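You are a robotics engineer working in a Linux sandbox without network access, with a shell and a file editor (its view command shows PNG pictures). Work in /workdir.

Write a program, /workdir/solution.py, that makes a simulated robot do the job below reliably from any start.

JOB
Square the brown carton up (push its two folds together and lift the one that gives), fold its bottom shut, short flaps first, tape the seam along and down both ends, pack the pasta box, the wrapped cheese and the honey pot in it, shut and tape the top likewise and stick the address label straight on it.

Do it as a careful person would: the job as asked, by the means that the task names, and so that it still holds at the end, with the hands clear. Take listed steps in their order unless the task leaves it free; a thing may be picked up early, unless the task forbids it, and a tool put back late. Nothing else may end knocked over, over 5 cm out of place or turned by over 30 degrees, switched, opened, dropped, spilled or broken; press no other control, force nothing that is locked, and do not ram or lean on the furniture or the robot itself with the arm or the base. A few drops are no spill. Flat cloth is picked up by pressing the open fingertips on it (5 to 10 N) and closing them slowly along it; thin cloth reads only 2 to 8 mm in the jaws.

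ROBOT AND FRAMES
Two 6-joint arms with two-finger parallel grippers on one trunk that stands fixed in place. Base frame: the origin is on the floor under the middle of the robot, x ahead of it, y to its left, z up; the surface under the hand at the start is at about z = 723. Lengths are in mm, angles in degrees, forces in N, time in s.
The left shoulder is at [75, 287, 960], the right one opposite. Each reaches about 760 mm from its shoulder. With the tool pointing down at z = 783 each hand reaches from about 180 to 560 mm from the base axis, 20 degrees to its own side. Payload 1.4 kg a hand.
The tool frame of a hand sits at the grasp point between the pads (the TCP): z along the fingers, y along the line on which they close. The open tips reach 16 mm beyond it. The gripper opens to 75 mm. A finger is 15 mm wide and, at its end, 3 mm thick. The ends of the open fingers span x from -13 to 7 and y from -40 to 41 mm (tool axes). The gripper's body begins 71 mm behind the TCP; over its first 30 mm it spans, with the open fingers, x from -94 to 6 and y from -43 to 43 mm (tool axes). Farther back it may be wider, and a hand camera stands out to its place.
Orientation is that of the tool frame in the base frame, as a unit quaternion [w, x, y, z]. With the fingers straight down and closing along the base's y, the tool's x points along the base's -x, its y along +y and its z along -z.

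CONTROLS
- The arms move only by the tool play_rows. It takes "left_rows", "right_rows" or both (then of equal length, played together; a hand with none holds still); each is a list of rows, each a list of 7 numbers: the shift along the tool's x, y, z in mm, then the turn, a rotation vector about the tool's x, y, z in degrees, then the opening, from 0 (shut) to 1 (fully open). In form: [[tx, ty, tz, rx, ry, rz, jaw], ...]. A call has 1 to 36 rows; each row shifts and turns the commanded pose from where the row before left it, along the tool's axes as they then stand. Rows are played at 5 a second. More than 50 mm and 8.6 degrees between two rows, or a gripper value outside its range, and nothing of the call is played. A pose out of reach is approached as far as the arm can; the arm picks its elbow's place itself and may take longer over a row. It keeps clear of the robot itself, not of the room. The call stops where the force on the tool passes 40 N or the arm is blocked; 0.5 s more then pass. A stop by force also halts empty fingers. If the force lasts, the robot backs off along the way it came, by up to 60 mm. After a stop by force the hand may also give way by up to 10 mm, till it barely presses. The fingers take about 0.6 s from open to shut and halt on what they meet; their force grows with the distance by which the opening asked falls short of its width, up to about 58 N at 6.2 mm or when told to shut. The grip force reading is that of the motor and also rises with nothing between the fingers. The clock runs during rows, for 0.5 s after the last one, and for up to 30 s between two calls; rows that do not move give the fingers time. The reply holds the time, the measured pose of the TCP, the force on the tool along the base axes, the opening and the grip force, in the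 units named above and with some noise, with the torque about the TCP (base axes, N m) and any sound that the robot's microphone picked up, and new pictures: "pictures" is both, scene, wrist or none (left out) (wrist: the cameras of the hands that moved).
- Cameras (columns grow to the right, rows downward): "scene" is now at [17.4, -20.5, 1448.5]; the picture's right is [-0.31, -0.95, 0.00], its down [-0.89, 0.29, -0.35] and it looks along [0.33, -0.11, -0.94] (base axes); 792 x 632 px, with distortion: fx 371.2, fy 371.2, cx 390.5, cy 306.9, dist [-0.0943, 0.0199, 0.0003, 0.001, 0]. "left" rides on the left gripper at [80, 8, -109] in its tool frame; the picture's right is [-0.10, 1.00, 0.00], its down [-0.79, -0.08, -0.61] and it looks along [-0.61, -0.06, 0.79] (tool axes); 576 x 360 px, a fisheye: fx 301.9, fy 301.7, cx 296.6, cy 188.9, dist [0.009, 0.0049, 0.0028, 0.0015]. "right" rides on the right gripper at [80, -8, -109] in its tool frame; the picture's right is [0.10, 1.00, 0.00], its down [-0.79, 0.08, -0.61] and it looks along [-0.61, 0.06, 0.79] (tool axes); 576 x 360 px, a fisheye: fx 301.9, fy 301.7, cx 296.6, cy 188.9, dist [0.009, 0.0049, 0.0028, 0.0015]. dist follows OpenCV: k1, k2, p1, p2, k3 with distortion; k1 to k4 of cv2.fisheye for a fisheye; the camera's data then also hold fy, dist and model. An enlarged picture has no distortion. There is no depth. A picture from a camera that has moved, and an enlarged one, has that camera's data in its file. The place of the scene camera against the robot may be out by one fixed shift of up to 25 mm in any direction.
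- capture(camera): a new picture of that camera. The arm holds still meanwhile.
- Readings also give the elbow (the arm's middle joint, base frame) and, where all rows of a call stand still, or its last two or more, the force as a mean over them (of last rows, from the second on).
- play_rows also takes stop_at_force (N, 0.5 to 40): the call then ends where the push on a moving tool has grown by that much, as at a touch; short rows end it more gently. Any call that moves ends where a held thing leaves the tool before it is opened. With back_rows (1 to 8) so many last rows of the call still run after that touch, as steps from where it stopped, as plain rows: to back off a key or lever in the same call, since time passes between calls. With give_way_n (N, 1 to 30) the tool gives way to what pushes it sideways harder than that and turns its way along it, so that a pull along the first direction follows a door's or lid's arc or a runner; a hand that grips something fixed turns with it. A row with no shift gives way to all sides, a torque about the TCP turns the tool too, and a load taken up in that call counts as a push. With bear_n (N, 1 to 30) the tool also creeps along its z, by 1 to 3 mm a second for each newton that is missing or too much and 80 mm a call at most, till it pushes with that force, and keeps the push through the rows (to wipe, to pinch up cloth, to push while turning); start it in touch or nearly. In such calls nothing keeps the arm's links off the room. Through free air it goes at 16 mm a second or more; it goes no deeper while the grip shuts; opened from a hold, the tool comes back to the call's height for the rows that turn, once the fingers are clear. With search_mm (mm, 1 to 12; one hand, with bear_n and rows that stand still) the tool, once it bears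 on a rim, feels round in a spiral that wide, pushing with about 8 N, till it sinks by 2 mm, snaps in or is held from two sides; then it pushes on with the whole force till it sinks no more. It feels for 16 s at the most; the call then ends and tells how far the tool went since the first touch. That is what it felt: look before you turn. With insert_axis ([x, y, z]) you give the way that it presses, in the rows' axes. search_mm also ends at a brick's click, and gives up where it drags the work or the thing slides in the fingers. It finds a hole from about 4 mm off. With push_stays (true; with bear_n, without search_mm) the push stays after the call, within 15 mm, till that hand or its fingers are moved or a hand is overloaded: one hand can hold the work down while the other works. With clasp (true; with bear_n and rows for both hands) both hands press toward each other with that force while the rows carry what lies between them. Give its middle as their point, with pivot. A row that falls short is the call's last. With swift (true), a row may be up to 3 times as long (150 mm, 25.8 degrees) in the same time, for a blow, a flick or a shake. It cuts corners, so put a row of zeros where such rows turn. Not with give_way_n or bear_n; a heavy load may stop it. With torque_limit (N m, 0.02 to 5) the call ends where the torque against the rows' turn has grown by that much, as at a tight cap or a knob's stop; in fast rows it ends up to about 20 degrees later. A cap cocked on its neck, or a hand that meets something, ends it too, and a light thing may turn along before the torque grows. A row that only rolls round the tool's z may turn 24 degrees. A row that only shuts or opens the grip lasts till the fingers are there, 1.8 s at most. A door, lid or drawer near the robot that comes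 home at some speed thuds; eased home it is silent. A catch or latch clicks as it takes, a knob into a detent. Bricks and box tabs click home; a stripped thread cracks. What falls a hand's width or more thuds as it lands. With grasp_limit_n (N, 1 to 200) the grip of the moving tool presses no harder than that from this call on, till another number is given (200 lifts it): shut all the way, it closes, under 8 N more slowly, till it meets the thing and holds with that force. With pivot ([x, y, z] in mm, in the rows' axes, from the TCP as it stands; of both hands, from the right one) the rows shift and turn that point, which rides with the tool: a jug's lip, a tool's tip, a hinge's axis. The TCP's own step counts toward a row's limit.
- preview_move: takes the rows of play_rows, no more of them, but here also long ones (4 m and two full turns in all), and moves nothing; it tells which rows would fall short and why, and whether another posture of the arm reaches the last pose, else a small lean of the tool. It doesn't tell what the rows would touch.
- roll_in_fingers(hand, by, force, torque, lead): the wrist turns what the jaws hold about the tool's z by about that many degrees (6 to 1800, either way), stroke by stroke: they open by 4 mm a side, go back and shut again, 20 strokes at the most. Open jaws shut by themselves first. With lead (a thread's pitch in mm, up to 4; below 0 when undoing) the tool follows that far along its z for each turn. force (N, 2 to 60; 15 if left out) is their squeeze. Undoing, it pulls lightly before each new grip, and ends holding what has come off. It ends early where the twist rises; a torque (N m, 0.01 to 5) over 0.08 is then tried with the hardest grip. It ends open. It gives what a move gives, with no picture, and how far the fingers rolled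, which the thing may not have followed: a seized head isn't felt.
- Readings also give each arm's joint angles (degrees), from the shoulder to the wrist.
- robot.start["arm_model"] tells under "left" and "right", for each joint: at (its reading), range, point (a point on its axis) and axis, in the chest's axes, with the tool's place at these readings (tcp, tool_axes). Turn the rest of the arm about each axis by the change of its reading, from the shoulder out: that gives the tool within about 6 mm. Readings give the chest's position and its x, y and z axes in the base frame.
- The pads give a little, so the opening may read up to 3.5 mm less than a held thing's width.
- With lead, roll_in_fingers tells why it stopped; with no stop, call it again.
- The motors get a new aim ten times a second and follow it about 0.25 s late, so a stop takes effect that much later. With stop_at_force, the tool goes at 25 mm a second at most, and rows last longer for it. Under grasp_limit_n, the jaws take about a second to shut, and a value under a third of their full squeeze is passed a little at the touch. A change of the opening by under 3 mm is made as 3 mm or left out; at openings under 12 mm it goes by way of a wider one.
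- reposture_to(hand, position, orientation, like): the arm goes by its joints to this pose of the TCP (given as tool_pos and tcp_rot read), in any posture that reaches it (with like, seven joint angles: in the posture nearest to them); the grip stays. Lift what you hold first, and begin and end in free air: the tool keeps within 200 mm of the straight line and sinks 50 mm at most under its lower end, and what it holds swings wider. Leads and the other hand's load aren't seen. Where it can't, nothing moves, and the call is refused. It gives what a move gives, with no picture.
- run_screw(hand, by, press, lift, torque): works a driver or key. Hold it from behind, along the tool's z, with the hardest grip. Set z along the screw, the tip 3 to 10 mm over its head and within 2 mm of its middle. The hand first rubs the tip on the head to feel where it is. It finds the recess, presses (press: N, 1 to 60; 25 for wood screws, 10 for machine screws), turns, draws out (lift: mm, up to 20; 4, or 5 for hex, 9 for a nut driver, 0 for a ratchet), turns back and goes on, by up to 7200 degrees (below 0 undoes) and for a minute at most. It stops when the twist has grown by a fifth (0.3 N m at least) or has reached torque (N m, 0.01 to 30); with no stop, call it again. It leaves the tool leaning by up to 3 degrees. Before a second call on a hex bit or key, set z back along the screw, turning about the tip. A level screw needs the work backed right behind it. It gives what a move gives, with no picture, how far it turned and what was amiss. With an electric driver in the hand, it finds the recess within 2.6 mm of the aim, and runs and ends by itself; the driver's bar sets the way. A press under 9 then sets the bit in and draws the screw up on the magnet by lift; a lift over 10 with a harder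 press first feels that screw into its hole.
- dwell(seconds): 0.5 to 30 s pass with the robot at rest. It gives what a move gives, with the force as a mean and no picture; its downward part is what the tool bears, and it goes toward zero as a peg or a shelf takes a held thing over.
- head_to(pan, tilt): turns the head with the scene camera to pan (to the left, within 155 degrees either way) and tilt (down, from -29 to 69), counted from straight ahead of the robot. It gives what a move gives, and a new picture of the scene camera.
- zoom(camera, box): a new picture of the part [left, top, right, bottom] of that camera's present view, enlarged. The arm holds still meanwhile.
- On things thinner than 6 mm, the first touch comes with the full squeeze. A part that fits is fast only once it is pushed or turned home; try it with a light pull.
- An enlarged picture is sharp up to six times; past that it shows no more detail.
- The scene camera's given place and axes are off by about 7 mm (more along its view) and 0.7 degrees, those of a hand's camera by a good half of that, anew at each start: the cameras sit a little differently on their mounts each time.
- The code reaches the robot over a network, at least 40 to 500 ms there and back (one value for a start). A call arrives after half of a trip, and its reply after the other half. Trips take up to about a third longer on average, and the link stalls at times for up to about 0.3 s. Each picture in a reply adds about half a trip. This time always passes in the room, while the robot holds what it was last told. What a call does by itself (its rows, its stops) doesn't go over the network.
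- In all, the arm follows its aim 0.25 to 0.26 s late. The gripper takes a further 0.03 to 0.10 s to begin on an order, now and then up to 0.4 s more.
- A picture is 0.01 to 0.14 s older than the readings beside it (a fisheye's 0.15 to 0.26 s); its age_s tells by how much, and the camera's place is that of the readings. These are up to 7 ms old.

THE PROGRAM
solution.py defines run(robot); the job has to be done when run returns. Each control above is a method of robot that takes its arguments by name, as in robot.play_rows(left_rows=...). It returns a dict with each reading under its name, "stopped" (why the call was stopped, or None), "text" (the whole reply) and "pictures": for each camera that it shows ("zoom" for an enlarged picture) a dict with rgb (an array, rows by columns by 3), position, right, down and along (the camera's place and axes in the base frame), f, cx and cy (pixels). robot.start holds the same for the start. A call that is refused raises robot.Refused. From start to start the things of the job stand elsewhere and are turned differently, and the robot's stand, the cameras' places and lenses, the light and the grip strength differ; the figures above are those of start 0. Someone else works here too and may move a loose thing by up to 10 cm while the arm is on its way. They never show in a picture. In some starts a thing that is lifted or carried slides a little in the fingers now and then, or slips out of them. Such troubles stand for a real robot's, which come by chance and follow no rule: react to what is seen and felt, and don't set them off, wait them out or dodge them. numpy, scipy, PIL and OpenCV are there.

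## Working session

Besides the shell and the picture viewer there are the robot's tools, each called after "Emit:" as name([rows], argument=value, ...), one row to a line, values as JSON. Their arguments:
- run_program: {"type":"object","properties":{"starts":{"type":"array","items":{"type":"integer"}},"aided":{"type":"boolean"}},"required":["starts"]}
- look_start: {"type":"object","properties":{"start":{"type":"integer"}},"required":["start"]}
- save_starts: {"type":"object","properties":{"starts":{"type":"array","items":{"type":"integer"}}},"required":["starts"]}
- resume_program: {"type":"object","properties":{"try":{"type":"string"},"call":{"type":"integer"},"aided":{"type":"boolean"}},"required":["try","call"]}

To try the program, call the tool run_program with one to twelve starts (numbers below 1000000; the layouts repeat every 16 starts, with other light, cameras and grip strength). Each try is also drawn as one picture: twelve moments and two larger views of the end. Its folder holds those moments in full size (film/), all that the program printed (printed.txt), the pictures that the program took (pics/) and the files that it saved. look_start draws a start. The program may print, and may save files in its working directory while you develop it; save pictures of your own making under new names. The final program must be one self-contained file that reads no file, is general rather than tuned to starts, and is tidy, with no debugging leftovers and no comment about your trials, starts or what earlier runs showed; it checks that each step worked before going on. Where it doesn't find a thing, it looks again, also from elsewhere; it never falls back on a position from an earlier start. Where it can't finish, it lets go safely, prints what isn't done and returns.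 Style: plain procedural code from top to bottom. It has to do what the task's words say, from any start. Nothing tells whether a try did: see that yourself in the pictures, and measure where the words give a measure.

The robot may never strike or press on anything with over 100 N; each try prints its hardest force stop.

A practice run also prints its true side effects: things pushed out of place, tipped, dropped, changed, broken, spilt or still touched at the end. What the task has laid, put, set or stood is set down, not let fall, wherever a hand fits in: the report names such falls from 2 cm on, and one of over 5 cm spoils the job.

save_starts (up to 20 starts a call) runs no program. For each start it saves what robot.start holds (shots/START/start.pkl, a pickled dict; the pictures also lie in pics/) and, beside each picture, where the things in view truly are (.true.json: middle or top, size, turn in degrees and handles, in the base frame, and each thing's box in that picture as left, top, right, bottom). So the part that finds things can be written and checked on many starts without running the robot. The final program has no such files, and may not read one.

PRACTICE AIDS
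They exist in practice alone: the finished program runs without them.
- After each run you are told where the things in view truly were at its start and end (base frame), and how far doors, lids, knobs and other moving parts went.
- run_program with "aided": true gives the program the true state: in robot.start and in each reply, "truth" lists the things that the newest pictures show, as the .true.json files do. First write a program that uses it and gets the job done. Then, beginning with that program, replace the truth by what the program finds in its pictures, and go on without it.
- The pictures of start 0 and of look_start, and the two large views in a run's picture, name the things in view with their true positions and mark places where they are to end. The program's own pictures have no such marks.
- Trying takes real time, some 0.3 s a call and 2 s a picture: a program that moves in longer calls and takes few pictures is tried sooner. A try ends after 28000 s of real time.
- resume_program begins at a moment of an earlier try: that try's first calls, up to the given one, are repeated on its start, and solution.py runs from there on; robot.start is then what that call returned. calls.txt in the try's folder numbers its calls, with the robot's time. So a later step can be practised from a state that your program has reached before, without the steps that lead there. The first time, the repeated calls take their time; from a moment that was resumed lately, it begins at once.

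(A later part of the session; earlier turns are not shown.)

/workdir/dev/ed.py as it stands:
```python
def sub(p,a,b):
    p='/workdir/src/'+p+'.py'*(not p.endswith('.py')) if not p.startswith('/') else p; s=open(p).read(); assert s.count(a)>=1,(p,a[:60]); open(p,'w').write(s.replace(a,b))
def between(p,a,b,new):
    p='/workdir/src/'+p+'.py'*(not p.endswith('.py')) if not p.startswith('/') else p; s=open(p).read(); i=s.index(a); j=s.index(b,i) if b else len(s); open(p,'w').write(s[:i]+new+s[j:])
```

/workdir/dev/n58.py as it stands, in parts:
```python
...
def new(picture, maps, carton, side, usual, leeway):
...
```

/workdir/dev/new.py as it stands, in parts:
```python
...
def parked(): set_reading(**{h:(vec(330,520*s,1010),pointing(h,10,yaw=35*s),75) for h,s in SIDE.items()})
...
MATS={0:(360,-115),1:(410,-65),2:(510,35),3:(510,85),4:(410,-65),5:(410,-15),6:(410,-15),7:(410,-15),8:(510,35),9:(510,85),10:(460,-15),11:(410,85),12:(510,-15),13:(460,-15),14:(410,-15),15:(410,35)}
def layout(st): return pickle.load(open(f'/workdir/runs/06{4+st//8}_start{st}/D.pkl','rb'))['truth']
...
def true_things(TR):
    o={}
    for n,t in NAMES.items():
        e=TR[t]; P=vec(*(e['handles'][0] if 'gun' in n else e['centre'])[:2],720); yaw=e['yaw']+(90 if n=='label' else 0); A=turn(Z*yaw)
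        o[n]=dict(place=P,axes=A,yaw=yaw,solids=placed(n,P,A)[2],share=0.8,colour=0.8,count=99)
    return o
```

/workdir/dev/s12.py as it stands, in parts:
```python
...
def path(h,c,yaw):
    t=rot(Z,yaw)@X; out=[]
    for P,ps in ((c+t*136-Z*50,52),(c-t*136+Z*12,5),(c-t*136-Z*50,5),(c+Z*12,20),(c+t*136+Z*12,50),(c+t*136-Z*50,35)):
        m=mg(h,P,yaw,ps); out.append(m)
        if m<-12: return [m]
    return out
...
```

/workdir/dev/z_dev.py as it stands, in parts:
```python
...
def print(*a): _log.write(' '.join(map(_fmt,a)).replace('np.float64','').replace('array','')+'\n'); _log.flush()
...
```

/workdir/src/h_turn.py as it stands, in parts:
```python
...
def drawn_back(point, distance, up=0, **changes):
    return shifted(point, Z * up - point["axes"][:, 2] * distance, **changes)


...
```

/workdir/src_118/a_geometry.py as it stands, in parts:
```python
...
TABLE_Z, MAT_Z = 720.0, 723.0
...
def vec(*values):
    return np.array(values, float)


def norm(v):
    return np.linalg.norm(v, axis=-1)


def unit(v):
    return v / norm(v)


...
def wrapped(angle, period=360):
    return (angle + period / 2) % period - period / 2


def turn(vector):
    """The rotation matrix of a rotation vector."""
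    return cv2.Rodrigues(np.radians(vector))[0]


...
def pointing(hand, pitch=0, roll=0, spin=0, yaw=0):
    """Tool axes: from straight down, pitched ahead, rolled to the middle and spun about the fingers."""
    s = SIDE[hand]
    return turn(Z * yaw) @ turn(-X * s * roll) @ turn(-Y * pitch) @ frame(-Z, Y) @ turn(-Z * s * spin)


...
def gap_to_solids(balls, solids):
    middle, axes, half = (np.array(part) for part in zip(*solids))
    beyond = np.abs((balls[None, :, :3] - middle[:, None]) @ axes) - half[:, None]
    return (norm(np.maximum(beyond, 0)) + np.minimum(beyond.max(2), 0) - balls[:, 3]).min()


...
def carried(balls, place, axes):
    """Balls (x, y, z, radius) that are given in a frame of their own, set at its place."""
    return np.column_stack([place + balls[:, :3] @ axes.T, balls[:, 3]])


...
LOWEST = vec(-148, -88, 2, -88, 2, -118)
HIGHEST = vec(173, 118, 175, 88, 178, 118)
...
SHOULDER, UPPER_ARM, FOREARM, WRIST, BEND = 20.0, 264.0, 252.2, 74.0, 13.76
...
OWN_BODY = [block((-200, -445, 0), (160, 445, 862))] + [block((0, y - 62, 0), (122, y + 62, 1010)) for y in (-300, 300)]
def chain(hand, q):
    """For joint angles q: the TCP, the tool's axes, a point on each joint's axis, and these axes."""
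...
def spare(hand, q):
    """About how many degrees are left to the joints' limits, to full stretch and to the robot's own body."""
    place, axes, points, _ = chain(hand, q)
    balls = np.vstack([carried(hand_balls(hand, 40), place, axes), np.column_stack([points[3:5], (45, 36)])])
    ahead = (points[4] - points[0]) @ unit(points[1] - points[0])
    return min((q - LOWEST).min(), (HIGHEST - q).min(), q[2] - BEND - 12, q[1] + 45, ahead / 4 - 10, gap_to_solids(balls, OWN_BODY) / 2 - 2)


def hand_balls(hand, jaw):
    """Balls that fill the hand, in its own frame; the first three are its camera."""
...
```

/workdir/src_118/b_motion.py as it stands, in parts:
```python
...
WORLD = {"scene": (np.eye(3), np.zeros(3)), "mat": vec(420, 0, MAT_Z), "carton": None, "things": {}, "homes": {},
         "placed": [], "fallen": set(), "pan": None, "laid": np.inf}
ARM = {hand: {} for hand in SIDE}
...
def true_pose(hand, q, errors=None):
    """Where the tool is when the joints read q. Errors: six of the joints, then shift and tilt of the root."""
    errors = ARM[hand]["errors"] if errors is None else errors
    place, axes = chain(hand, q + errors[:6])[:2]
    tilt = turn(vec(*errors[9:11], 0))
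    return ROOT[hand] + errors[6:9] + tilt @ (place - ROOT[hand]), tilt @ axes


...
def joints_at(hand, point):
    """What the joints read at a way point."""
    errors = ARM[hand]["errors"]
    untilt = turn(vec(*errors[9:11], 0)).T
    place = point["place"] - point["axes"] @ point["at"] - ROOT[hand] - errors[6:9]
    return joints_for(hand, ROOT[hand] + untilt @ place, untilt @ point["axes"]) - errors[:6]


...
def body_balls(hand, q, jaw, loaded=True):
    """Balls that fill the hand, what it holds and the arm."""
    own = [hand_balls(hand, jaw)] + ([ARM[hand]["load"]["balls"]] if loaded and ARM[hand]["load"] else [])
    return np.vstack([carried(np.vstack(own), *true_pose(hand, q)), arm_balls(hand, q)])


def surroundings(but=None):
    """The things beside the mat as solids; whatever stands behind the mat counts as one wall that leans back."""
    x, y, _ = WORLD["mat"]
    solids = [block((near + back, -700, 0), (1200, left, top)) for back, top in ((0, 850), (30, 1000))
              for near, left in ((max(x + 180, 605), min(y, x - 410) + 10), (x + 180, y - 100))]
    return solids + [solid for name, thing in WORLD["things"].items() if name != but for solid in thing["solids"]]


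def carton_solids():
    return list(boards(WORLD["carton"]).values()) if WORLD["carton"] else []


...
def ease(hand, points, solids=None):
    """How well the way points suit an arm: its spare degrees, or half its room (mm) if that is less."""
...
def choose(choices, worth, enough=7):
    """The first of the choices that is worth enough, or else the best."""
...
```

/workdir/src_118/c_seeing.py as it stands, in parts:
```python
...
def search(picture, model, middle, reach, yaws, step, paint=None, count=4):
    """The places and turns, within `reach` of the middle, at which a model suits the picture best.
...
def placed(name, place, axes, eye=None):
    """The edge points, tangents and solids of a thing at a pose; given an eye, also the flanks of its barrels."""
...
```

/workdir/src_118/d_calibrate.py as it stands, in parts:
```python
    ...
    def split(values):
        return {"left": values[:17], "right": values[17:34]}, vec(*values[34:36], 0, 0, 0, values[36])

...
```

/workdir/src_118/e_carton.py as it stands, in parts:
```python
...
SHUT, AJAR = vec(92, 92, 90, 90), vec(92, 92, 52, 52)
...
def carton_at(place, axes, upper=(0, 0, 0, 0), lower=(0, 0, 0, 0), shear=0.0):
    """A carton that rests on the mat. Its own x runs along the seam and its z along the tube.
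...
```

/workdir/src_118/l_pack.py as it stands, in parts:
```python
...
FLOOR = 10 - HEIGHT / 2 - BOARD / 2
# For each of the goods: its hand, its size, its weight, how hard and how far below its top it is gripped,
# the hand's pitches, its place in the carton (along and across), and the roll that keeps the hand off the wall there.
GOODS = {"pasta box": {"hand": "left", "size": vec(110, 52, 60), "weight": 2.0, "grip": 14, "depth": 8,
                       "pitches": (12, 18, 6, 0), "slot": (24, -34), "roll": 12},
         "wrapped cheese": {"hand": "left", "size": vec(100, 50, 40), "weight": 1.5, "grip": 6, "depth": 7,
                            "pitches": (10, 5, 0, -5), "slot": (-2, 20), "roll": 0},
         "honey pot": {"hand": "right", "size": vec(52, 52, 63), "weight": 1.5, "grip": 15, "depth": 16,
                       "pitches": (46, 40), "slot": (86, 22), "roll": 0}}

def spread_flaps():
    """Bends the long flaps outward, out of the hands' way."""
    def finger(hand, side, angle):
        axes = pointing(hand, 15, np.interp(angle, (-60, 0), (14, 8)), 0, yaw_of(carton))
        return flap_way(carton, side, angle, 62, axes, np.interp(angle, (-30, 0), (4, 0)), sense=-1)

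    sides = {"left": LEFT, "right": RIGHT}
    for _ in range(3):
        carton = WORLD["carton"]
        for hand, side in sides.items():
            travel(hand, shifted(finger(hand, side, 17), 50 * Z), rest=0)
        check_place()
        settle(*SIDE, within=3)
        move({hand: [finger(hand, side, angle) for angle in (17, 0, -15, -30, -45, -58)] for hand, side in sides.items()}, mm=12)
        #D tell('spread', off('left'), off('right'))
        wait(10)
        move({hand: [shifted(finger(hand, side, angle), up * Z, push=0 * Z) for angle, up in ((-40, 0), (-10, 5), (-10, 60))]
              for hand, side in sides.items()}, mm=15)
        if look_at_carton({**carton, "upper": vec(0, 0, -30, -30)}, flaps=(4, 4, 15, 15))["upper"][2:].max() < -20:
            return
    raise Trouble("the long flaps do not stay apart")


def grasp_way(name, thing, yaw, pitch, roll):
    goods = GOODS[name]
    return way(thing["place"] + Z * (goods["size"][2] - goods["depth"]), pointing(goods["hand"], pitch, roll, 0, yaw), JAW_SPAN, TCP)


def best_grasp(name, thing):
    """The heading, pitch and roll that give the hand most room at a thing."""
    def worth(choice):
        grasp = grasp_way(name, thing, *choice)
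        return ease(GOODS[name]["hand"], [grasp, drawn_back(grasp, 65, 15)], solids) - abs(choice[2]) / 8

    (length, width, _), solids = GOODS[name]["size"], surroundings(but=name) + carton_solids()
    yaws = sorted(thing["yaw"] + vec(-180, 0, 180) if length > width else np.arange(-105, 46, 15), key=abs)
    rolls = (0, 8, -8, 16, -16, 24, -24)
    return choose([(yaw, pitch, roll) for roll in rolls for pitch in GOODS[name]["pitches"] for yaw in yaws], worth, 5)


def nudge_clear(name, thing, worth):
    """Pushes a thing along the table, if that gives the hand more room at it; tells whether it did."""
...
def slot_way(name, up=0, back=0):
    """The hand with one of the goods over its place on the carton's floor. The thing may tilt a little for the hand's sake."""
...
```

```bash
cd /workdir && cat src/e_carton.py | head -120; grep -n "def placed" -A22 src/f_look.py; grep -n "def spare" -A8 src/a_geometry.py; grep -n "LOWEST\b.*=" src/a_geometry.py
```

```text
# ---------------------------------------------------------------- the carton

LENGTH, WIDTH, HEIGHT, FLAP, BOARD, TAPE = 244.0, 164.0, 102.0, 80.5, 4.0, 48.0
FAR, NEAR, LEFT, RIGHT = range(4)
SHUT, AJAR = vec(92, 92, 90, 90), vec(92, 92, 52, 52)
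ON_SIDE, ON_END = np.column_stack([Y, Z, X]), np.column_stack([-Z, Y, X])


def carton_at(place, axes, upper=(0, 0, 0, 0), lower=(0, 0, 0, 0), shear=0.0):
    """A carton that rests on the mat. Its own x runs along the seam and its z along the tube.

    Flaps are listed as far, near (the short ones), left and right; 0 is upright and 90 shut.
    """
    carton = {"middle": vec(*place[:2], 0), "axes": axes, "shear": shear, "upper": vec(*upper), "lower": vec(*lower)}
    lowest = min(middle[2] - np.abs(own[2]) @ half for middle, own, half in boards(carton).values())
    carton["middle"][2] = MAT_Z - lowest
    return carton


def yaw_of(carton):
    """The heading of the seam; of a lying carton, that of the tube."""
    return heading(carton["axes"][:, 2 if is_lying(carton) else 0])


def is_lying(carton):
    return carton["axes"][2, 2] < 0.7


def is_shut(carton):
    return carton["upper"].min() > 85


def wall(carton, side):
    """A wall's middle, its inward normal, its direction and its half length."""
    along, across, _ = carton["axes"].T
    slant = sin(carton["shear"]) * along + cos(carton["shear"]) * across
    s = 1 if side in (FAR, LEFT) else -1
    if side in (FAR, NEAR):
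        normal = cos(carton["shear"]) * along - sin(carton["shear"]) * across
        return carton["middle"] + s * LENGTH / 2 * along, -s * normal, slant, WIDTH / 2
    return carton["middle"] + s * WIDTH / 2 * slant, -s * across, along, LENGTH / 2


def hinge(carton, side, end=1):
    """The middle of a flap's crease; end is 1 for the upper flaps and -1 for the lower."""
    return wall(carton, side)[0] + end * carton["axes"][:, 2] * (HEIGHT / 2 - (4 if side in (FAR, NEAR) else 0))


def boards(carton):
    """The walls and flaps as solids, under (side, 0) and (side, end)."""
    solids, up = {}, carton["axes"][:, 2]
    for side in range(4):
        middle, inward, along, half = wall(carton, side)
        solids[side, 0] = middle, np.column_stack([up, along, inward]), vec(HEIGHT / 2 - (4 if side in (FAR, NEAR) else 0), half, BOARD / 2)
        for end, angle in ((1, carton["upper"][side]), (-1, carton["lower"][side])):
            out, face = end * up * cos(angle) + inward * sin(angle), inward * cos(angle) - end * up * sin(angle)
            solids[side, end] = (hinge(carton, side, end) + out * FLAP / 2, np.column_stack([out, along, face]),
                                 vec(FLAP / 2, half - 5, BOARD / 2))
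    return solids


# Edge points in a board's own axes, as parts of its half sizes, with the axis that each edge runs along.
FLAP_RIM = [(x, y, 0) for x in np.linspace(-0.7, 0.85, 7) for y in (-1, 1)]
FLAP_EDGES = {count: np.array(FLAP_RIM + [(1, y, 1) for y in np.linspace(-0.93, 0.93, count)]) for count in (15, 22)}
CREASE_EDGES = {count: np.array([(-1, y, 1) for y in np.linspace(-0.93, 0.93, count)]) for count in (15, 22)}
CORNER_EDGES = np.array([(x, y * 1.008, 0) for x in np.linspace(-0.85, 0.85, 9) for y in (-1, 1)])


def board_edges(solid, marks):
    middle, axes, half = solid
    return middle + (marks[:, :2] * half[:2]) @ axes[:, :2].T, axes.T[marks[:, 2].astype(int)]


def shut_edges(carton, end):
    """The outline of a shut top or bottom, and the edges of the tape on the top as far as it is laid."""
    a, b, z = (LENGTH + BOARD) / 2, (WIDTH + BOARD) / 2, end * HEIGHT / 2
    edges = [((-a, s * b, z), (a, s * b, z)) for s in (-1, 1)] + [((s * a, -b, z - 3 * end), (s * a, b, z - 3 * end)) for s in (-1, 1)]
    if end == 1 and not is_lying(carton):
        edges += [((7 - a, s * 28, z + 2), (7 - a, s * 78, z + 2)) for s in (-1, 1)]
        edges += [((WORLD["laid"], s * TAPE / 2, z + 2.5), (a, s * TAPE / 2, z + 2.5)) for s in (-1, 1) if WORLD["laid"] < a]
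    axes = np.column_stack([carton["axes"][:, 0], wall(carton, FAR)[2], carton["axes"][:, 2]])
    points, tangents = lines(edges, 10)
    return carton["middle"] + points @ axes.T, tangents @ axes.T


def carton_edges(carton, bent):
    """Edge points, tangents and solids of the carton. Only the creases listed as bent show as edges."""
    solids, shut = boards(carton), [end for end in (-1, 1) if ("shut", end) in bent]
    edges = [shut_edges(carton, end) for end in shut]
    for (side, end), solid in solids.items():
        count = 15 if side in (FAR, NEAR) else 22
        if end and end not in shut:
            edges += [board_edges(solid, FLAP_EDGES[count])] + [board_edges(solid, CREASE_EDGES[count])] * ((side, end) in bent)
        if not end and side in (LEFT, RIGHT):
            edges.append(board_edges(solid, CORNER_EDGES))
    return np.vstack([e[0] for e in edges]), np.vstack([e[1] for e in edges]), list(solids.values())


def bent_creases(carton):
    ends = {1: carton["upper"], -1: carton["lower"]}
    return ([(side, end) for end in ends for side in range(4) if abs(ends[end][side]) > 25]
            + [("shut", end) for end in ends if ends[end].min() > 85])


def varied(carton, x, y, yaw=0, shear=0, upper=0):
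    return carton_at(vec(x, y), turn(Z * yaw) @ carton["axes"], carton["upper"] + upper, carton["lower"], carton["shear"] + shear)


def moved(carton, place, axes):
    """The carton at another place, turned by the given axes."""
    return carton_at(place, axes @ carton["axes"], carton["upper"], carton["lower"], carton["shear"])


def best_flap_angle(picture, maps, carton, side, usual, leeway):
    """The angle at which an upper flap's edges are seen best; seen edge on, they cannot be told from its crease."""
    marks, scores = FLAP_EDGES[15 if side in (FAR, NEAR) else 22], {}
    for angle in np.arange(usual - 2.5 * leeway, usual + 2.5 * leeway, 2.0):
        upper = carton["upper"].copy()
        upper[side] = angle
        solids = boards({**carton, "upper": upper})
159:def spare(hand, q):
160-    """About how many degrees are left to the joints' limits, to full stretch and to the robot's own body."""
161-    place, axes, points, _ = chain(hand, q)
162-    balls = np.vstack([carried(hand_balls(hand, 40), place, axes), np.column_stack([points[3:5], (45, 36)])])
163-    ahead = (points[4] - points[0]) @ unit(points[1] - points[0])
164-    return min((q - LOWEST).min(), (HIGHEST - q).min(), q[2] - BEND - 12, q[1] + 45, ahead / 4 - 10, gap_to_solids(balls, OWN_BODY) / 2 - 2)
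165-
166-
167-def hand_balls(hand, jaw):
105:LOWEST = vec(-148, -88, 2, -88, 2, -118)
```

```bash
cd /workdir && ls dev | tr '\n' ' '; grep -h "  grasp wrapped" -B1 runs/104_start32/log.txt | cut -c1-200 | head; grep -h "carton.*upper\|look " runs/104_start32/log.txt | tail -12 | cut -c1-200; grep -n "def find_thing" -A45 src/f_look.py
```

```text
b.py cal.pkl cl.py ed.py ends.py fitk.py fold.py gunlib.py hubs.pkl k1.py kin.py lib.py lint.py m.py mat.pkl mk.py mock.py n1.py n10.py n11.py n12.py n120.py n13.py n14.py n15.py n16.py n17.py n18.py n19.py n2.py n20.py n21.py n22.py n3.py n30.py n31.py n32.py n33.py n4.py n40.py n41.py n42.py n43.py n44.py n45.py n46.py n47.py n48.py n49.py n5.py n50.py n51.py n52.py n53.py n54.py n55.py n56.py n57.py n58.py n6.py n60.py n61.py n62.py n7.py n70.py n71.py n8.py n80.py n81.py n82.py n83.py n84.py n85.py n9.py n90.py n91.py n92.py n93.py n94.py new.py off.py pk.py prof.pkl rp.py s1.py s10.py s11.py s12.py s13.py s14.py s15.py s16.py s17.py s18.py s19.py s2.py s20.py s21.py s22.py s23.py s24.py s25.py s26.py s3.py s4.py s5.py s6.py s7.py s8.py s9.py scenes.pkl seq.py su.py sum.py t1.py t10.py t11.py t12.py t13.py t14.py t15.py t16.py t17.py t18.py t19.py t2.py t20.py t21.py t22.py t23.py t24.py t25.py t26.py t27.py t28.py t28b.py t29.py t3.py t30.py t31.py t32.py t33.py t34.py t35.py t36.py t37.py t38.py t39.py t4.py t40.py t41.py t42.py t43.py t44.py t45.py t5.py t6.py t7.py t8.py t9.py v1.py v2.py v3.py v4.py vis.py walls.pkl x1.py x10.py x11.py x12.py x2.py x3.py x4.py x5.py x6.py x7.py x8.py x9.py z_dev.py   saw wrapped 1 [235. 198.] 33 err [ 5. -2.] -0 0.60 0.74 82
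  grasp wrapped cheese 32.6 -5 -24 0.5
--
  saw wrapped 1 [244. 177.] 28 err [ 4. -0.] -0 0.57 0.71 82
  grasp wrapped cheese 27.9 -5 -16 0.8
--
  saw wrapped 1 [252. 154.] 24 err [ 5. -1.] 1 0.49 0.80 82
  grasp wrapped cheese 24.0 -5 -8 1.2
--
  saw wrapped 1 [254. 156.] 24 err [ 4. -1.] 0 0.53 0.74 82
30:def find_thing(name):
31-    """Finds a thing with the scene camera. If in doubt, it looks farther round, with the head turned."""
32-    offset, reach, yaws = ZONES[name]
33-    middle, found = WORLD["mat"] + offset, []
34-    forms = [(name, yaws)] + TUMBLES.get(name, []) * (name in WORLD["fallen"])
35-    park()
36-    for pan, more in ((0, 0), (round(heading(middle) / 2), 100), (round(heading(middle)), 40)):
37-        turn_head(pan)
38-        picture = scene_picture(middle, reach.max() + more + 110)
39-        roughs = [locate(picture, form, middle, reach + more, turns, 6) for form, turns in forms]
40-        found.append(max((locate_again(close_picture(rough), rough, 9) for rough in roughs), key=likeness))
41-        if likeness(found[-1]) > 0.8:
42-            break
43-    turn_head(0)
44-    thing = max(found, key=lambda one: likeness(one) + 0.1 * (one is found[0]))
45-    #D seen_thing(name, thing, len(found))
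46-    if likeness(thing) < 0.55:
47-        raise Trouble(f"the {name} is not to be seen")
48-    WORLD["things"][name] = thing
49-    return thing
50-
51-
52-def confirmed(hand, name):
53-    """Looks at a thing with the camera of the hand over it; gives nothing if it may have been moved meanwhile.
54-
55-    That camera judges best where the thing lies to its right or left, so only this is taken over.
56-    If it fails twice at one place, the scene camera has found the thing there twice and is right.
57-    """
58-    thing, picture = WORLD["things"][name], hand_picture(hand)
59-    now = locate(picture, thing["shape"], thing["place"], 15, [thing["yaw"]], 3, behind=carton_solids())
60-    #D e = placed(now['shape'], now['place'], now['axes'], picture['eye']); save(name, picture, e[0], e[2]); refresh(); seen_thing(name, now, 0); print('     shift', now['place'] - thing['place'])
61-    if likeness(now) > 0.48 and now["share"] > 0.4 and norm(now["place"] - thing["place"]) < 14:
62-        sideways = picture["axes"][:, 0] * (1, 1, 0)
63-        return {**thing, "place": thing["place"] + sideways * np.clip(sideways @ (now["place"] - thing["place"]), -7, 7)}
64-    doubted, WORLD["doubted"] = WORLD.get("doubted", 0), thing["place"]
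65-    return thing if norm(thing["place"] - doubted) < 4 else None
66-
67-
68-def survey():
69-    for name in ZONES:
70-        find_thing(name)
71-
72-
73-def look_at_flat(near):
74-    """The flat carton, looked for close to where it lay and, if it is not there, farther round."""
75-    for reach, swing, step in ((12, 6, 4), (130, 45, 7)):
```

```bash
cd /workdir && cat > dev/n130.py <<'EOF'
exec(open('/workdir/dev/new.py').read())
import re,collections
CART={}
for d in sorted(glob.glob('/workdir/runs/1[01]*_start*')):
    f=d+'/log.txt'
    if not os.path.exists(f): continue
    t=open(f).read(); st=int(d.split('start')[1])%16
    m=re.search(r"grasp wrapped.*?grip #.*?\| \[\s*([-\d.]+)\s+([-\d.]+)\s+776\.\] yaw (-?\d+)",t,re.S)
    if m: CART[st]=tuple(map(float,m.groups()))
def setup(st):
    TR=layout(st); WORLD['mat']=vec(*MATS[st],MAT_Z); WORLD['things']=true_things(TR); parked()
    x,y,yaw=CART.get(st,(410,20,15))
    WORLD['carton']=carton_at(vec(x,y),turn(Z*yaw),(0,0,-30,-30),SHUT)
if __name__=='__main__':
  print(CART)
  for st in range(16):
    setup(st); out=[]
    for name in GOODS:
        th=WORLD['things'][name]; c,w=best_grasp(name,th)
        solids=surroundings(but=name)+carton_solids()
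        def w0(ch):
            g=grasp_way(name,th,*ch); return ease(GOODS[name]['hand'],[g,drawn_back(g,65,15)],solids)
        r0=max((w0((y,p,0)),y,p) for p in GOODS[name]['pitches'] for y in th['yaw']+vec(-180,0,180))
        out.append('%s (%d,%d,%d) %s %.1f | r0 %.1f'%(name[:5],*th['place'][:2],th['yaw'],np.round(c),w,r0[0]))
        WORLD['things'].pop(name)
    print(st,'  '.join(out[:2]))
EOF
python3 dev/n130.py
```

```text
{10: (402.0, 27.0, 16.0), 4: (394.0, -22.0, 12.0), 8: (410.0, 36.0, 16.0), 12: (424.0, 25.0, 14.0), 14: (408.0, 32.0, 13.0), 15: (399.0, 29.0, 16.0), 1: (398.0, -22.0, 13.0), 2: (422.0, 34.0, 15.0), 7: (414.0, 24.0, 14.0), 3: (421.0, 30.0, 15.0), 5: (404.0, 23.0, 14.0), 9: (424.0, 32.0, 16.0), 0: (400.0, -21.0, 12.0), 11: (403.0, 34.0, 16.0), 13: (395.0, 33.0, 9.0), 6: (404.0, 28.0, 15.0)}
0 pasta (340,210,-87) [-87.  12.   0.] 7.5 | r0 7.6  wrapp (230,200,-147) [ 33.  -5. -24.] 1.3 | r0 -2.9
1 pasta (466,378,-25) [-25.  12.   0.] 41.9 | r0 49.9  wrapp (313,285,-74) [-74.  10.   0.] 35.8 | r0 40.0
2 pasta (483,317,14) [14. 12.  0.] 32.1 | r0 32.2  wrapp (380,429,-72) [-72.  10.   0.] 24.5 | r0 40.7
3 pasta (571,416,106) [106.  12.   8.] 22.9 | r0 -12.0  wrapp (368,443,52) [52. 10.  0.] 51.6 | r0 51.6
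4 pasta (370,260,-82) [-82.  12.   0.] 35.7 | r0 36.0  wrapp (320,405,-13) [-13.  10.   0.] 16.8 | r0 32.9
5 pasta (386,386,-60) [-60.  12.   0.] 27.7 | r0 27.7  wrapp (281,316,-72) [-72.  10.   0.] 28.0 | r0 33.4
6 pasta (402,379,109) [-71.  12.   0.] 14.6 | r0 21.0  wrapp (277,313,-92) [88. 10.  0.] 27.0 | r0 30.3
7 pasta (403,271,16) [16. 12.  0.] 27.6 | r0 27.6  wrapp (271,322,-164) [16. -5.  0.] 8.3 | r0 8.3
8 pasta (392,477,-6) [-6. 12.  0.] 42.5 | r0 42.5  wrapp (414,325,-175) [ 5. 10.  0.] 40.2 | r0 40.2
9 pasta (534,461,21) [21. 12.  0.] 9.9 | r0 11.6  wrapp (392,469,20) [20. 10.  0.] 49.7 | r0 49.7
10 pasta (517,396,133) [-47.  12.   0.] 29.0 | r0 34.7  wrapp (321,364,144) [-36.  10.   0.] 27.4 | r0 40.8
11 pasta (380,426,135) [-45.  12.   0.] 15.8 | r0 18.6  wrapp (404,553,29) [29. 10.  0.] 22.4 | r0 22.4
12 pasta (507,426,89) [89. 12.  0.] 25.7 | r0 28.3  wrapp (390,324,-136) [44. 10.  0.] 51.0 | r0 51.0
13 pasta (471,286,88) [-92.   0. -16.] 1.6 | r0 -0.7  wrapp (341,289,23) [23. 10.  0.] 27.7 | r0 37.2
14 pasta (424,338,160) [-20.  12.   0.] 15.8 | r0 17.3  wrapp (283,407,38) [38.  5.  0.] 8.6 | r0 18.5
15 pasta (294,333,56) [56. 12.  0.] 20.9 | r0 28.0  wrapp (317,467,-90) [90. 10.  0.] 49.0 | r0 49.0
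```

```bash
cd /workdir && cat > dev/n131.py <<'EOF'
__name__='x'
exec(open('/workdir/dev/n130.py').read())
from multiprocessing import Pool
name='wrapped cheese'
def best_grasp(name, thing):
    def worth(choice):
        grasp = grasp_way(name, thing, *choice)
        return ease(GOODS[name]["hand"], [grasp, drawn_back(grasp, 65, 15)], solids)
    solids = surroundings(but=name) + carton_solids()
    yaws = sorted(thing["yaw"] + vec(-180, 0, 180), key=abs)
    return choose([(yaw, pitch, 0) for pitch in GOODS[name]["pitches"] for yaw in yaws], worth, 5)
PUSH={}
def travel(hand,p,rest=0): PUSH['p0']=p
def confirmed(h,n): return True
def settle(*a,**k): pass
def move(paths,**k): PUSH['path']=list(paths.values())[0]
def trial(a):
    st,k=a; setup(st); WORLD['things'].pop('pasta box'); rng=np.random.default_rng(100*st+k); th=WORLD['things'][name]
    for _ in range(50):
        sh=turn(Z*rng.uniform(0,360))@X*rng.uniform(40,100)*(k>0); P=th['place']+sh; pts=placed(name,P,th['axes'])[0]
        if gap_to_solids(np.column_stack([pts,np.zeros(len(pts))]),surroundings(but=name)+carton_solids())>5 and pts[:,0].min()>WORLD['mat'][0]-185: break
    else: return None
    th={**th,'place':P}; log=[]
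    for n in range(4):
        c,w=best_grasp(name,th); log.append('(%d,%d) %.1f'%(*th['place'][:2],w))
        if w>=2 or not nudge_clear(name,th,w): break
        p=PUSH['path']; d=p[1]['place']-p[0]['place']; d=d*(1-20/norm(d)-7/norm(d)); th={**th,'place':th['place']+d}
    return st,k,log,w
with Pool(8) as pool: R=[r for r in pool.map(trial,[(st,k) for st in range(16) for k in range(8)]) if r]
for r in R:
    if len(r[2])>1 or r[3]<2: print(r[:3])
print(len(R),sum(r[3]<-4 for r in R))
EOF
time python3 dev/n131.py
```

```text
Traceback (most recent call last):
  File "/workdir/dev/n131.py", line 29, in <module>
    with Pool(8) as pool: R=[r for r in pool.map(trial,[(st,k) for st in range(16) for k in range(8)]) if r]
                                        ~~~~~~~~^^^^^^^^^^^^^^^^^^^^^^^^^^^^^^^^^^^^^^^^^^^^^^^^^^^^^^
_pickle.PicklingError: Can't pickle <function trial at 0x7f05b17b4720>: import of module 'x' failed

real	0m0.455s
user	0m0.555s
sys	0m0.072s
```

```bash
cd /workdir && sed -i "s/^if __name__=='__main__':/if 'n130' in sys.argv[0]:/" dev/n130.py && sed -i "1d" dev/n131.py && time OMP_NUM_THREADS=1 python3 dev/n131.py; nproc
```

```text
(0, 0, ['(230,200) -2.9', '(258,155) 6.0'])
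(0, 2, ['(247,158) 1.6'])
(0, 5, ['(259,116) -5.1'])
(0, 7, ['(238,147) -1.3'])
(11, 6, ['(423,460) -1.2', '(377,435) 9.0'])
(13, 7, ['(331,206) -0.7'])
125 1
2
real	0m1.183s
user	0m1.917s
sys	0m0.092s
```

```bash
cd /workdir && cat > dev/n132.py <<'EOF'
exec(open('/workdir/dev/n130.py').read())
name='wrapped cheese'; setup(0); WORLD['things'].pop('pasta box'); th=WORLD['things'][name]
solids=surroundings(but=name)+carton_solids()
def terms(hand,q):
    place, axes, points, _ = chain(hand, q)
    balls = np.vstack([carried(hand_balls(hand, 40), place, axes), np.column_stack([points[3:5], (45, 36)])])
    ahead = (points[4] - points[0]) @ unit(points[1] - points[0])
    return dict(lo=(q - LOWEST).round(), hi=(HIGHEST - q).round(), bend=q[2] - BEND - 12, sh=q[1] + 45, ahead=ahead / 4 - 10, body=gap_to_solids(balls, OWN_BODY) / 2 - 2)
for p in (-15,-10,-5,0):
    g=grasp_way(name,th,33,p,0)
    for pt in (g,drawn_back(g,65,15)): print(p,terms('left',joints_at('left',pt)),gap_to_solids(body_balls('left',joints_at('left',pt),75),solids)/2)
for pitches in ((10,5,0,-5),(10,5,0,-5,-10,-15)):
  print(pitches)
  ys=range(300,130,-20); print('    ',' '.join('%5d'%y for y in ys))
  for x in range(280,190,-10):
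    row=[]
    for y in ys:
        t={**th,'place':vec(x,y,720)}
        row.append(max(ease('left',[g,drawn_back(g,65,15)],solids) for p in pitches for yaw in (33,-147) for g in [grasp_way(name,t,yaw,p,0)]))
    print(x,' ',' '.join('%5.1f'%v for v in row))
EOF
python3 dev/n132.py; grep -n "def pointing" -A8 src/*.py; grep -n "def drawn_back" -A5 src/*.py
```

```text
-15 {'lo': array([160., 115., 136., 114.,  77., 162.]), 'hi': array([161.,  91.,  37.,  62.,  99.,  74.]), 'bend': np.float64(112.19757451375803), 'sh': np.float64(71.75427716976395), 'ahead': np.float64(51.90655912632472), 'body': np.float64(6.317122927558607)} 36.19312396776967
-15 {'lo': array([158., 102., 129., 135.,  78., 160.]), 'hi': array([163., 104.,  44.,  41.,  98.,  76.]), 'bend': np.float64(104.85725985810417), 'sh': np.float64(58.60441903693702), 'ahead': np.float64(54.9264869688202), 'body': np.float64(30.65559459066442)} 40.2373717562847
-10 {'lo': array([163., 111., 139., 110.,  81., 165.]), 'hi': array([158.,  95.,  34.,  66.,  95.,  71.]), 'bend': np.float64(115.56021358177772), 'sh': np.float64(68.1174707110423), 'ahead': np.float64(49.6110329773605), 'body': np.float64(1.5392380430430066)} 38.18815872281366
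-10 {'lo': array([161.,  97., 132., 132.,  81., 163.]), 'hi': array([160., 109.,  41.,  44.,  95.,  73.]), 'bend': np.float64(108.50618383711584), 'sh': np.float64(53.616137379516545), 'ahead': np.float64(51.544328547613674), 'body': np.float64(28.699179205241975)} 38.2418058516172
-5 {'lo': array([165., 108., 142., 107.,  84., 168.]), 'hi': array([156.,  98.,  31.,  69.,  92.,  68.]), 'bend': np.float64(118.73628221615729), 'sh': np.float64(64.74478494872425), 'ahead': np.float64(47.33016504902188), 'body': np.float64(-2.8717228818288856)} 40.75106263159468
-5 {'lo': array([164.,  92., 136., 130.,  84., 167.]), 'hi': array([157., 114.,  37.,  46.,  92.,  69.]), 'bend': np.float64(111.91307280223411), 'sh': np.float64(48.90122475035705), 'ahead': np.float64(48.24491314897949), 'body': np.float64(25.554287694106726)} 36.25679530914464
0 {'lo': array([168., 105., 145., 104.,  88., 171.]), 'hi': array([153., 101.,  28.,  72.,  88.,  65.]), 'bend': np.float64(121.70024523643528), 'sh': np.float64(61.69370655662165), 'ahead': np.float64(45.10767198649115), 'body': np.float64(-6.5)} 40.54684616109499
0 {'lo': array([168.,  88., 139., 128.,  88., 171.]), 'hi': array([153., 118.,  34.,  48.,  88.,  65.]), 'bend': np.float64(115.04568327039208), 'sh': np.float64(44.561206160692386), 'ahead': np.float64(45.1076719864912), 'body': np.float64(21.78964723229139)} 34.270524896602524
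(10, 5, 0, -5)
       300   280   260   240   220   200   180   160   140
280    15.6  15.6  15.6  15.6  15.6  15.6  15.6  11.5   1.7
270    10.9  10.9  10.9  10.9  10.9  10.9  10.9  10.9   2.8
260     6.5   6.5   6.5   6.5   6.5   6.5   6.5   6.5   3.8
250     2.4   2.4   2.4   2.4   2.4   2.4   2.4   2.4   2.4
240    -0.9  -0.9  -0.9  -0.9  -0.9  -0.9  -0.9  -0.9  -0.9
230    -2.9  -2.9  -2.9  -2.9  -2.9  -2.9  -2.9  -2.9  -2.9
220    -3.0  -3.0  -3.0  -3.0  -3.0  -3.0  -3.0  -3.0  -3.0
210    -3.0  -3.0  -3.0  -3.0  -3.0  -3.0  -3.0  -3.0  -3.0
200    -7.2  -7.2  -4.8  -3.0  -3.0  -3.0  -3.0  -3.0  -3.0
(10, 5, 0, -5, -10, -15)
       300   280   260   240   220   200   180   160   140
280    26.7  24.3  18.1  15.6  15.6  15.6  15.6  13.5   6.0
270    22.2  22.2  20.9  16.9  16.6  16.6  16.6  16.2   7.0
260    17.8  17.8  17.8  17.8  17.8  17.8  17.8  17.7   8.0
250    13.6  13.6  13.6  13.6  13.6  13.6  13.6  13.6   9.0
240     9.7   9.7   9.7   9.7   9.7   9.7   9.7   9.7   9.7
230     6.3   6.3   6.3   6.3   6.3   6.3   6.3   6.3   6.3
220     3.8   3.8   3.8   3.8   3.8   3.8   3.8   3.8   3.8
210     2.5   2.5   2.5   2.5   2.5   2.5   2.5   2.5   2.5
200     2.4   2.4   2.4   2.4   2.4   2.4   2.4   2.4   2.4
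src/a_geometry.py:76:def pointing(hand, pitch=0, roll=0, spin=0, yaw=0):
src/a_geometry.py-77-    """Tool axes: from straight down, pitched ahead, rolled to the middle and spun about the fingers."""
src/a_geometry.py-78-    s = SIDE[hand]
src/a_geometry.py-79-    return turn(Z * yaw) @ turn(-X * s * roll) @ turn(-Y * pitch) @ frame(-Z, Y) @ turn(-Z * s * spin)
src/a_geometry.py-80-
src/a_geometry.py-81-
src/a_geometry.py-82-def block(low, high):
src/a_geometry.py-83-    """An upright solid between two corners. A solid is its middle, its axes and its half sizes."""
src/a_geometry.py-84-    low, high = vec(*low), vec(*high)
src/h_turn.py:20:def drawn_back(point, distance, up=0, **changes):
src/h_turn.py-21-    return shifted(point, Z * up - point["axes"][:, 2] * distance, **changes)
src/h_turn.py-22-
src/h_turn.py-23-
src/h_turn.py-24-def camera_room(hand, carton, point):
src/h_turn.py-25-    """How far the hand's camera stays from the carton."""
```

```bash
cd /workdir && cat > dev/n133.py <<'EOF'
exec(open('/workdir/dev/n130.py').read())
name='wrapped cheese'
for st in (0,1,7,13,14):
    setup(st); WORLD['things'].pop('pasta box'); WORLD['things'].pop(name); out=[]
    for pitch in (10,-5,-10,-15):
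        own=pointing('left',pitch).T; foot=own@vec(0,0,-33)
        ARM['left']['load']={'name':name,'weight':1.5,'middle':foot,'balls':np.zeros((0,4)),'pose':(foot,own)}
        pts=[slot_way(name,u) for u in (185,100,70,12,-1)]
        out.append('%d: spare %s gap %s'%(pitch,[round(spare('left',joints_at('left',p))) for p in pts],[round(gap_to_solids(carried(hand_balls('left',59),*true_pose('left',joints_at('left',p))),carton_solids())) for p in pts]))
    print(st); print('\n'.join('   '+o for o in out))
EOF
python3 dev/n133.py
for d in runs/1[01]*_start*; do s=${d##*start}; if [ $((s%16)) = 13 -o $((s%16)) = 3 ]; then echo "== $d"; if [ -f $d/log.txt ]; then awk '/grasp pasta/{on=1} /grasp wrapped/{on=0} on' $d/log.txt | grep "grasp\|nudge\|grip #\|held \|RETRY\|LOSS" | cut -c1-105; else cat $d/printed.txt | head -5| cut -c1-150; fi; fi; done | tail -90
```

```text
0
   10: spare [34, 34, 33, 43, 45] gap [75, 33, 18, -9, -9]
   -5: spare [27, 26, 25, 35, 37] gap [78, 36, 24, 0, 0]
   -10: spare [21, 21, 19, 29, 31] gap [78, 36, 24, 8, 5]
   -15: spare [16, 15, 13, 23, 25] gap [78, 36, 22, 8, 4]
1
   10: spare [34, 34, 33, 43, 45] gap [75, 33, 18, -9, -9]
   -5: spare [27, 26, 25, 35, 37] gap [78, 36, 24, 0, 0]
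   -10: spare [22, 21, 20, 30, 32] gap [78, 36, 24, 8, 5]
   -15: spare [17, 16, 14, 24, 26] gap [78, 36, 22, 8, 4]
7
   10: spare [36, 37, 36, 47, 49] gap [75, 33, 18, -9, -9]
   -5: spare [28, 29, 28, 38, 40] gap [78, 36, 24, 0, 0]
   -10: spare [23, 24, 23, 33, 35] gap [78, 36, 24, 8, 5]
   -15: spare [18, 18, 17, 27, 29] gap [78, 36, 22, 8, 4]
13
   10: spare [37, 40, 40, 50, 50] gap [75, 33, 18, -9, -9]
   -5: spare [29, 32, 31, 42, 44] gap [78, 36, 24, 0, 0]
   -10: spare [24, 26, 26, 36, 38] gap [78, 36, 24, 8, 5]
   -15: spare [18, 20, 20, 30, 32] gap [78, 36, 22, 8, 4]
14
   10: spare [37, 38, 38, 48, 51] gap [75, 33, 18, -9, -9]
   -5: spare [29, 30, 30, 40, 42] gap [78, 36, 24, 0, 0]
   -10: spare [24, 25, 24, 34, 36] gap [78, 36, 24, 8, 5]
   -15: spare [18, 19, 19, 28, 30] gap [78, 36, 22, 7, 4]
  grasp pasta box -96.9 18 -8 -10.4
RETRY pack 367 stopped in row 7 (left hand): the force on the tool passed its limit at 42 N (the readings
  grasp pasta box -96.9 18 -8 -10.4
RETRY pack 383 stopped in row 7 (left hand): the force on the tool passed its limit at 46 N (the readings
  grasp pasta box -96.8 18 -8 -10.4
RETRY pack 399 stopped in row 7 (left hand): the force on the tool passed its limit at 46 N (the readings
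== runs/102_start3
  grasp pasta box 104.6 12 8 17.7
  grip #347 53.8 [ 0. -0. -1.] 13.3 | [426.  29. 776.] yaw 18 wall 92 B 95 96 90 90 T 1 -1 -28 -27
  held lifted #350 in hand [-1.  3. 26.] model [ 4.  0. 21.] tilt 6 [ 2.  0. -4.] 51.8 ('true', ([259., 3
  held aloft #354 in hand [ 0.  6. 22.] model [ 4.  0. 21.] tilt 24 [-2.  2.  1.] 51.8 ('true', ([ 23., -
  held over #358 in hand [ 1.  6. 29.] model [ 4.  0. 21.] tilt 12 [ 1. -1.  0.] 51.5 ('true', ([ 29., -2
  held near #361 in hand [ 2.  5. 29.] model [ 4.  0. 21.] tilt 11 [-1.  2.  0.] 51.5 ('true', ([ 27., -2
== runs/103_start19
== runs/104_start45
  grasp pasta box -93.2 0 -16 1.2
  nudge (2, 35) 3.4
  grasp pasta box -90.0 0 -16 -0.8
  nudge (2, 90) 3.1
  grasp pasta box -90.0 0 -16 -0.8
  nudge (2, 90) 3.2
  grasp pasta box 92.2 0 0 3.6
  grip #390 51.4 [0. 0. 0.] 12.5 | [398.  27. 776.] yaw 13 wall 88 B 94 93 90 90 T 1 -1 -29 -27
  held lifted #393 in hand [-3.  8. 24.] model [ 0.  0. 22.] tilt 1 [ 0. -1. -3.] 51.4 ('true', ([153., 2
  held aloft #397 in hand [ 3.  5. 20.] model [ 0.  0. 22.] tilt 29 [ 7.  1. -1.] 51.4 ('true', ([ 26., -
  held over #404 in hand [ 4.  4. 22.] model [ 0.  0. 22.] tilt 14 [-0. -0.  1.] 51.4 ('true', ([ 19., -2
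  held near #407 in hand [ 4.  3. 21.] model [ 0.  0. 22.] tilt 14 [ 2. -1.  5.] 51.4 ('true', ([ 20., -2
== runs/107_start51
  grasp pasta box 104.5 12 8 18.0
  grip #350 53.6 [-0.  0.  0.] 10.1 | [423.  36. 776.] yaw 18 wall 92 B 95 96 90 90 T 1 -1 -29 -29
  held lifted #353 in hand [-2.  6. 26.] model [ 5.  0. 21.] tilt 5 [ 1. -0. -4.] 51.9 ('true', ([261., 3
  held aloft #357 in hand [ 1.  7. 21.] model [ 5.  0. 21.] tilt 23 [-2.  3. -2.] 51.9 ('true', ([ 22., -
  held over #361 in hand [ 1.  7. 22.] model [ 5.  0. 21.] tilt 9 [ 0. -1.  1.] 51.9 ('true', ([ 27., -25
  held near #364 in hand [ 2.  7. 22.] model [ 5.  0. 21.] tilt 9 [-1.  1.  2.] 51.9 ('true', ([ 25., -23
== runs/107_start61
  grasp pasta box -93.1 0 -16 1.4
  nudge (2, 35) 3.5
  grasp pasta box -89.6 0 -16 -1.1
  nudge (0, 90) 2.7
  grip #357 57.4 [2. 1. 0.] 13.2 | [404.  28. 776.] yaw 14 wall 88 B 95 95 90 90 T 0 -1 -28 -26
  held lifted #360 in hand [  1. -11.  25.] model [-1.  0. 22.] tilt 6 [ 2.  0. -2.] 54.5 ('true', ([132.
  held aloft #365 in hand [ 4. -1. 25.] model [-1.  0. 22.] tilt 39 [-3.  0. -0.] 54.5 ('true', ([ 11., -
  held over #370 in hand [ 5. -1. 27.] model [-1.  0. 22.] tilt 23 [-0.  0. -1.] 54.5 ('true', ([ 17., -3
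  held near #373 in hand [ 4. -1. 26.] model [-1.  0. 22.] tilt 23 [-1.  1.  3.] 54.5 ('true', ([ 17., -3
== runs/109_start67
  grasp pasta box 104.9 12 8 17.6
  grip #393 54.1 [ 1. -0. -2.] 12.4 | [420.  31. 776.] yaw 16 wall 88 B 95 96 90 90 T 0 -1 -29 -27
  held lifted #396 in hand [-4.  7. 24.] model [ 4.  0. 20.] tilt 4 [ 2.  0. -7.] 52.2 ('true', ([252., 3
  held aloft #400 in hand [ 1.  8. 19.] model [ 4.  0. 20.] tilt 22 [ 0.  2. -2.] 52.2 ('true', ([ 22., -
  held over #405 in hand [ 1.  8. 20.] model [ 4.  0. 20.] tilt 8 [-0.  0. -1.] 52.2 ('true', ([ 25., -25
  held near #408 in hand [ 2.  7. 20.] model [ 4.  0. 20.] tilt 7 [-2.  3. -1.] 52.2 ('true', ([ 23., -22
== runs/109_start77
  grasp pasta box -92.9 0 -16 1.3
  nudge (0, 35) 3.5
  grasp pasta box -90.5 0 -16 -0.5
  nudge (2, 90) 2.9
  grip #355 57.1 [-1.  1. -0.] 11.6 | [400.  26. 776.] yaw 16 wall 91 B 96 98 91 91 T 1 -1 -27 -28
  held lifted #358 in hand [-2. -9. 25.] model [-1.  0. 22.] tilt 6 [ 2. -0. -3.] 54.2 ('true', ([142., 2
  held aloft #363 in hand [ 5.  2. 33.] model [-1.  0. 22.] tilt 27 [0. 1. 1.] 51.8 ('true', ([ 18., -23.
  held over #369 in hand [ 5.  2. 32.] model [-1.  0. 22.] tilt 12 [ 0. -0. -1.] 51.8 ('true', ([ 18., -2
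  held near #372 in hand [ 5.  1. 33.] model [-1.  0. 22.] tilt 12 [-1.  1.  1.] 51.8 ('true', ([ 18., -2
== runs/110_start67
== runs/111_start83
The carton is packed, taped and labelled.
== runs/113_start3
  grasp pasta box 104.6 12 8 17.5
  grip #83 54.1 [ 1. -0. -0.] 13.3 | [492.  58. 730.] yaw 80 wall 2 B 0 -0 0 0 T 0 -0 0 0
  held lifted #86 in hand [-1.  3. 27.] model [ 4.  0. 21.] tilt 6 [ 2.  0. -6.] 51.8 ('true', ([368., -1
== runs/114_start3
== runs/115_start109
== runs/115_start99
== runs/116_start125
  grasp pasta box 267.1 0 -16 1.4
  nudge (2, 35) 3.5
  grasp pasta box 269.7 0 -16 -0.9
  nudge (0, 90) 3.1
  grasp pasta box -90.3 0 -16 -0.9
  nudge (2, 90) 3.1
  grasp pasta box 91.9 0 0 2.4
  grip #366 51.3 [-1. -1. -2.] 13.0 | [396.  34. 776.] yaw 10 wall 90 B 96 98 91 90 T 0 -2 -25 -28
  held lifted #369 in hand [-1.  5. 21.] model [-1.  0. 20.] tilt 0 [-0. -1. -4.] 51.3 ('true', ([144., 2
  held aloft #373 in hand [ 0.  1. 20.] model [-1.  0. 20.] tilt 29 [ 2.  0. -0.] 51.3 ('true', ([ 31., -
  held over #377 in hand [ 1.  1. 21.] model [-1.  0. 20.] tilt 14 [-1.  0. -1.] 51.3 ('true', ([ 21., -2
  held near #380 in hand [ 0.  2. 20.] model [-1.  0. 20.] tilt 14 [-1. -1.  3.] 51.3 ('true', ([ 21., -2
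== runs/117_start131
The carton is packed, taped and labelled.
== runs/118_start141
The carton is packed, taped and labelled.
== runs/118_start147
The carton is packed, taped and labelled.
```

```bash
cd /workdir && python3 - <<'EOF'
exec(open('dev/ed.py').read())
between('l_pack','# For each of the goods:','def spread_flaps','''ROLLS = 0, 8, -8, 16, -16, 24, -24
# For each of the goods: its hand, its size, its weight, how hard and how far below its top it is gripped, the hand's pitches
# and rolls for that, its place in the carton (along and across), and the roll that keeps the hand off the wall there.
# The soft cheese bears only a light grip, and that holds only with the pads flat on it.
GOODS = {"pasta box": {"hand": "left", "size": vec(110, 52, 60), "weight": 2.0, "grip": 14, "depth": 8,
                       "pitches": (12, 18, 6, 0), "rolls": ROLLS, "slot": (24, -34), "roll": 12},
         "wrapped cheese": {"hand": "left", "size": vec(100, 50, 40), "weight": 1.5, "grip": 6, "depth": 7,
                            "pitches": (10, 5, 0, -5, -10, -15), "rolls": (0,), "slot": (-2, 20), "roll": 0},
         "honey pot": {"hand": "right", "size": vec(52, 52, 63), "weight": 1.5, "grip": 15, "depth": 16,
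                       "pitches": (46, 40), "rolls": ROLLS, "slot": (86, 22), "roll": 0}}


''')
sub('l_pack','''    rolls = (0, 8, -8, 16, -16, 24, -24)
    return choose([(yaw, pitch, roll) for roll in rolls for''','''    return choose([(yaw, pitch, roll) for roll in GOODS[name]["rolls"] for''')
EOF
sed -n 1,18p src/l_pack.py; grep -n "def best_grasp" -A12 src/l_pack.py; OMP_NUM_THREADS=1 python3 dev/n131.py; cat dev/ed.py
```

```text
# ---------------------------------------------------------------- packing

FLOOR = 10 - HEIGHT / 2 - BOARD / 2
ROLLS = 0, 8, -8, 16, -16, 24, -24
# For each of the goods: its hand, its size, its weight, how hard and how far below its top it is gripped, the hand's pitches
# and rolls for that, its place in the carton (along and across), and the roll that keeps the hand off the wall there.
# The soft cheese bears only a light grip, and that holds only with the pads flat on it.
GOODS = {"pasta box": {"hand": "left", "size": vec(110, 52, 60), "weight": 2.0, "grip": 14, "depth": 8,
                       "pitches": (12, 18, 6, 0), "rolls": ROLLS, "slot": (24, -34), "roll": 12},
         "wrapped cheese": {"hand": "left", "size": vec(100, 50, 40), "weight": 1.5, "grip": 6, "depth": 7,
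                            "pitches": (10, 5, 0, -5, -10, -15), "rolls": (0,), "slot": (-2, 20), "roll": 0},
         "honey pot": {"hand": "right", "size": vec(52, 52, 63), "weight": 1.5, "grip": 15, "depth": 16,
                       "pitches": (46, 40), "rolls": ROLLS, "slot": (86, 22), "roll": 0}}


def spread_flaps():
    """Bends the long flaps outward, out of the hands' way."""
    def finger(hand, side, angle):
44:def best_grasp(name, thing):
45-    """The heading, pitch and roll that give the hand most room at a thing."""
46-    def worth(choice):
47-        grasp = grasp_way(name, thing, *choice)
48-        return ease(GOODS[name]["hand"], [grasp, drawn_back(grasp, 65, 15)], solids) - abs(choice[2]) / 8
49-
50-    (length, width, _), solids = GOODS[name]["size"], surroundings(but=name) + carton_solids()
51-    yaws = sorted(thing["yaw"] + vec(-180, 0, 180) if length > width else np.arange(-105, 46, 15), key=abs)
52-    return choose([(yaw, pitch, roll) for roll in GOODS[name]["rolls"] for pitch in GOODS[name]["pitches"] for yaw in yaws], worth, 5)
53-
54-
55-def nudge_clear(name, thing, worth):
56-    """Pushes a thing along the table, if that gives the hand more room at it; tells whether it did."""
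(0, 5, ['(259,116) -2.5'])
(11, 6, ['(423,460) -1.2', '(377,435) 9.0'])
125 0
def sub(p,a,b):
    p='/workdir/src/'+p+'.py'*(not p.endswith('.py')) if not p.startswith('/') else p; s=open(p).read(); assert s.count(a)>=1,(p,a[:60]); open(p,'w').write(s.replace(a,b))
def between(p,a,b,new):
    p='/workdir/src/'+p+'.py'*(not p.endswith('.py')) if not p.startswith('/') else p; s=open(p).read(); i=s.index(a); j=s.index(b,i) if b else len(s); open(p,'w').write(s[:i]+new+s[j:])
```

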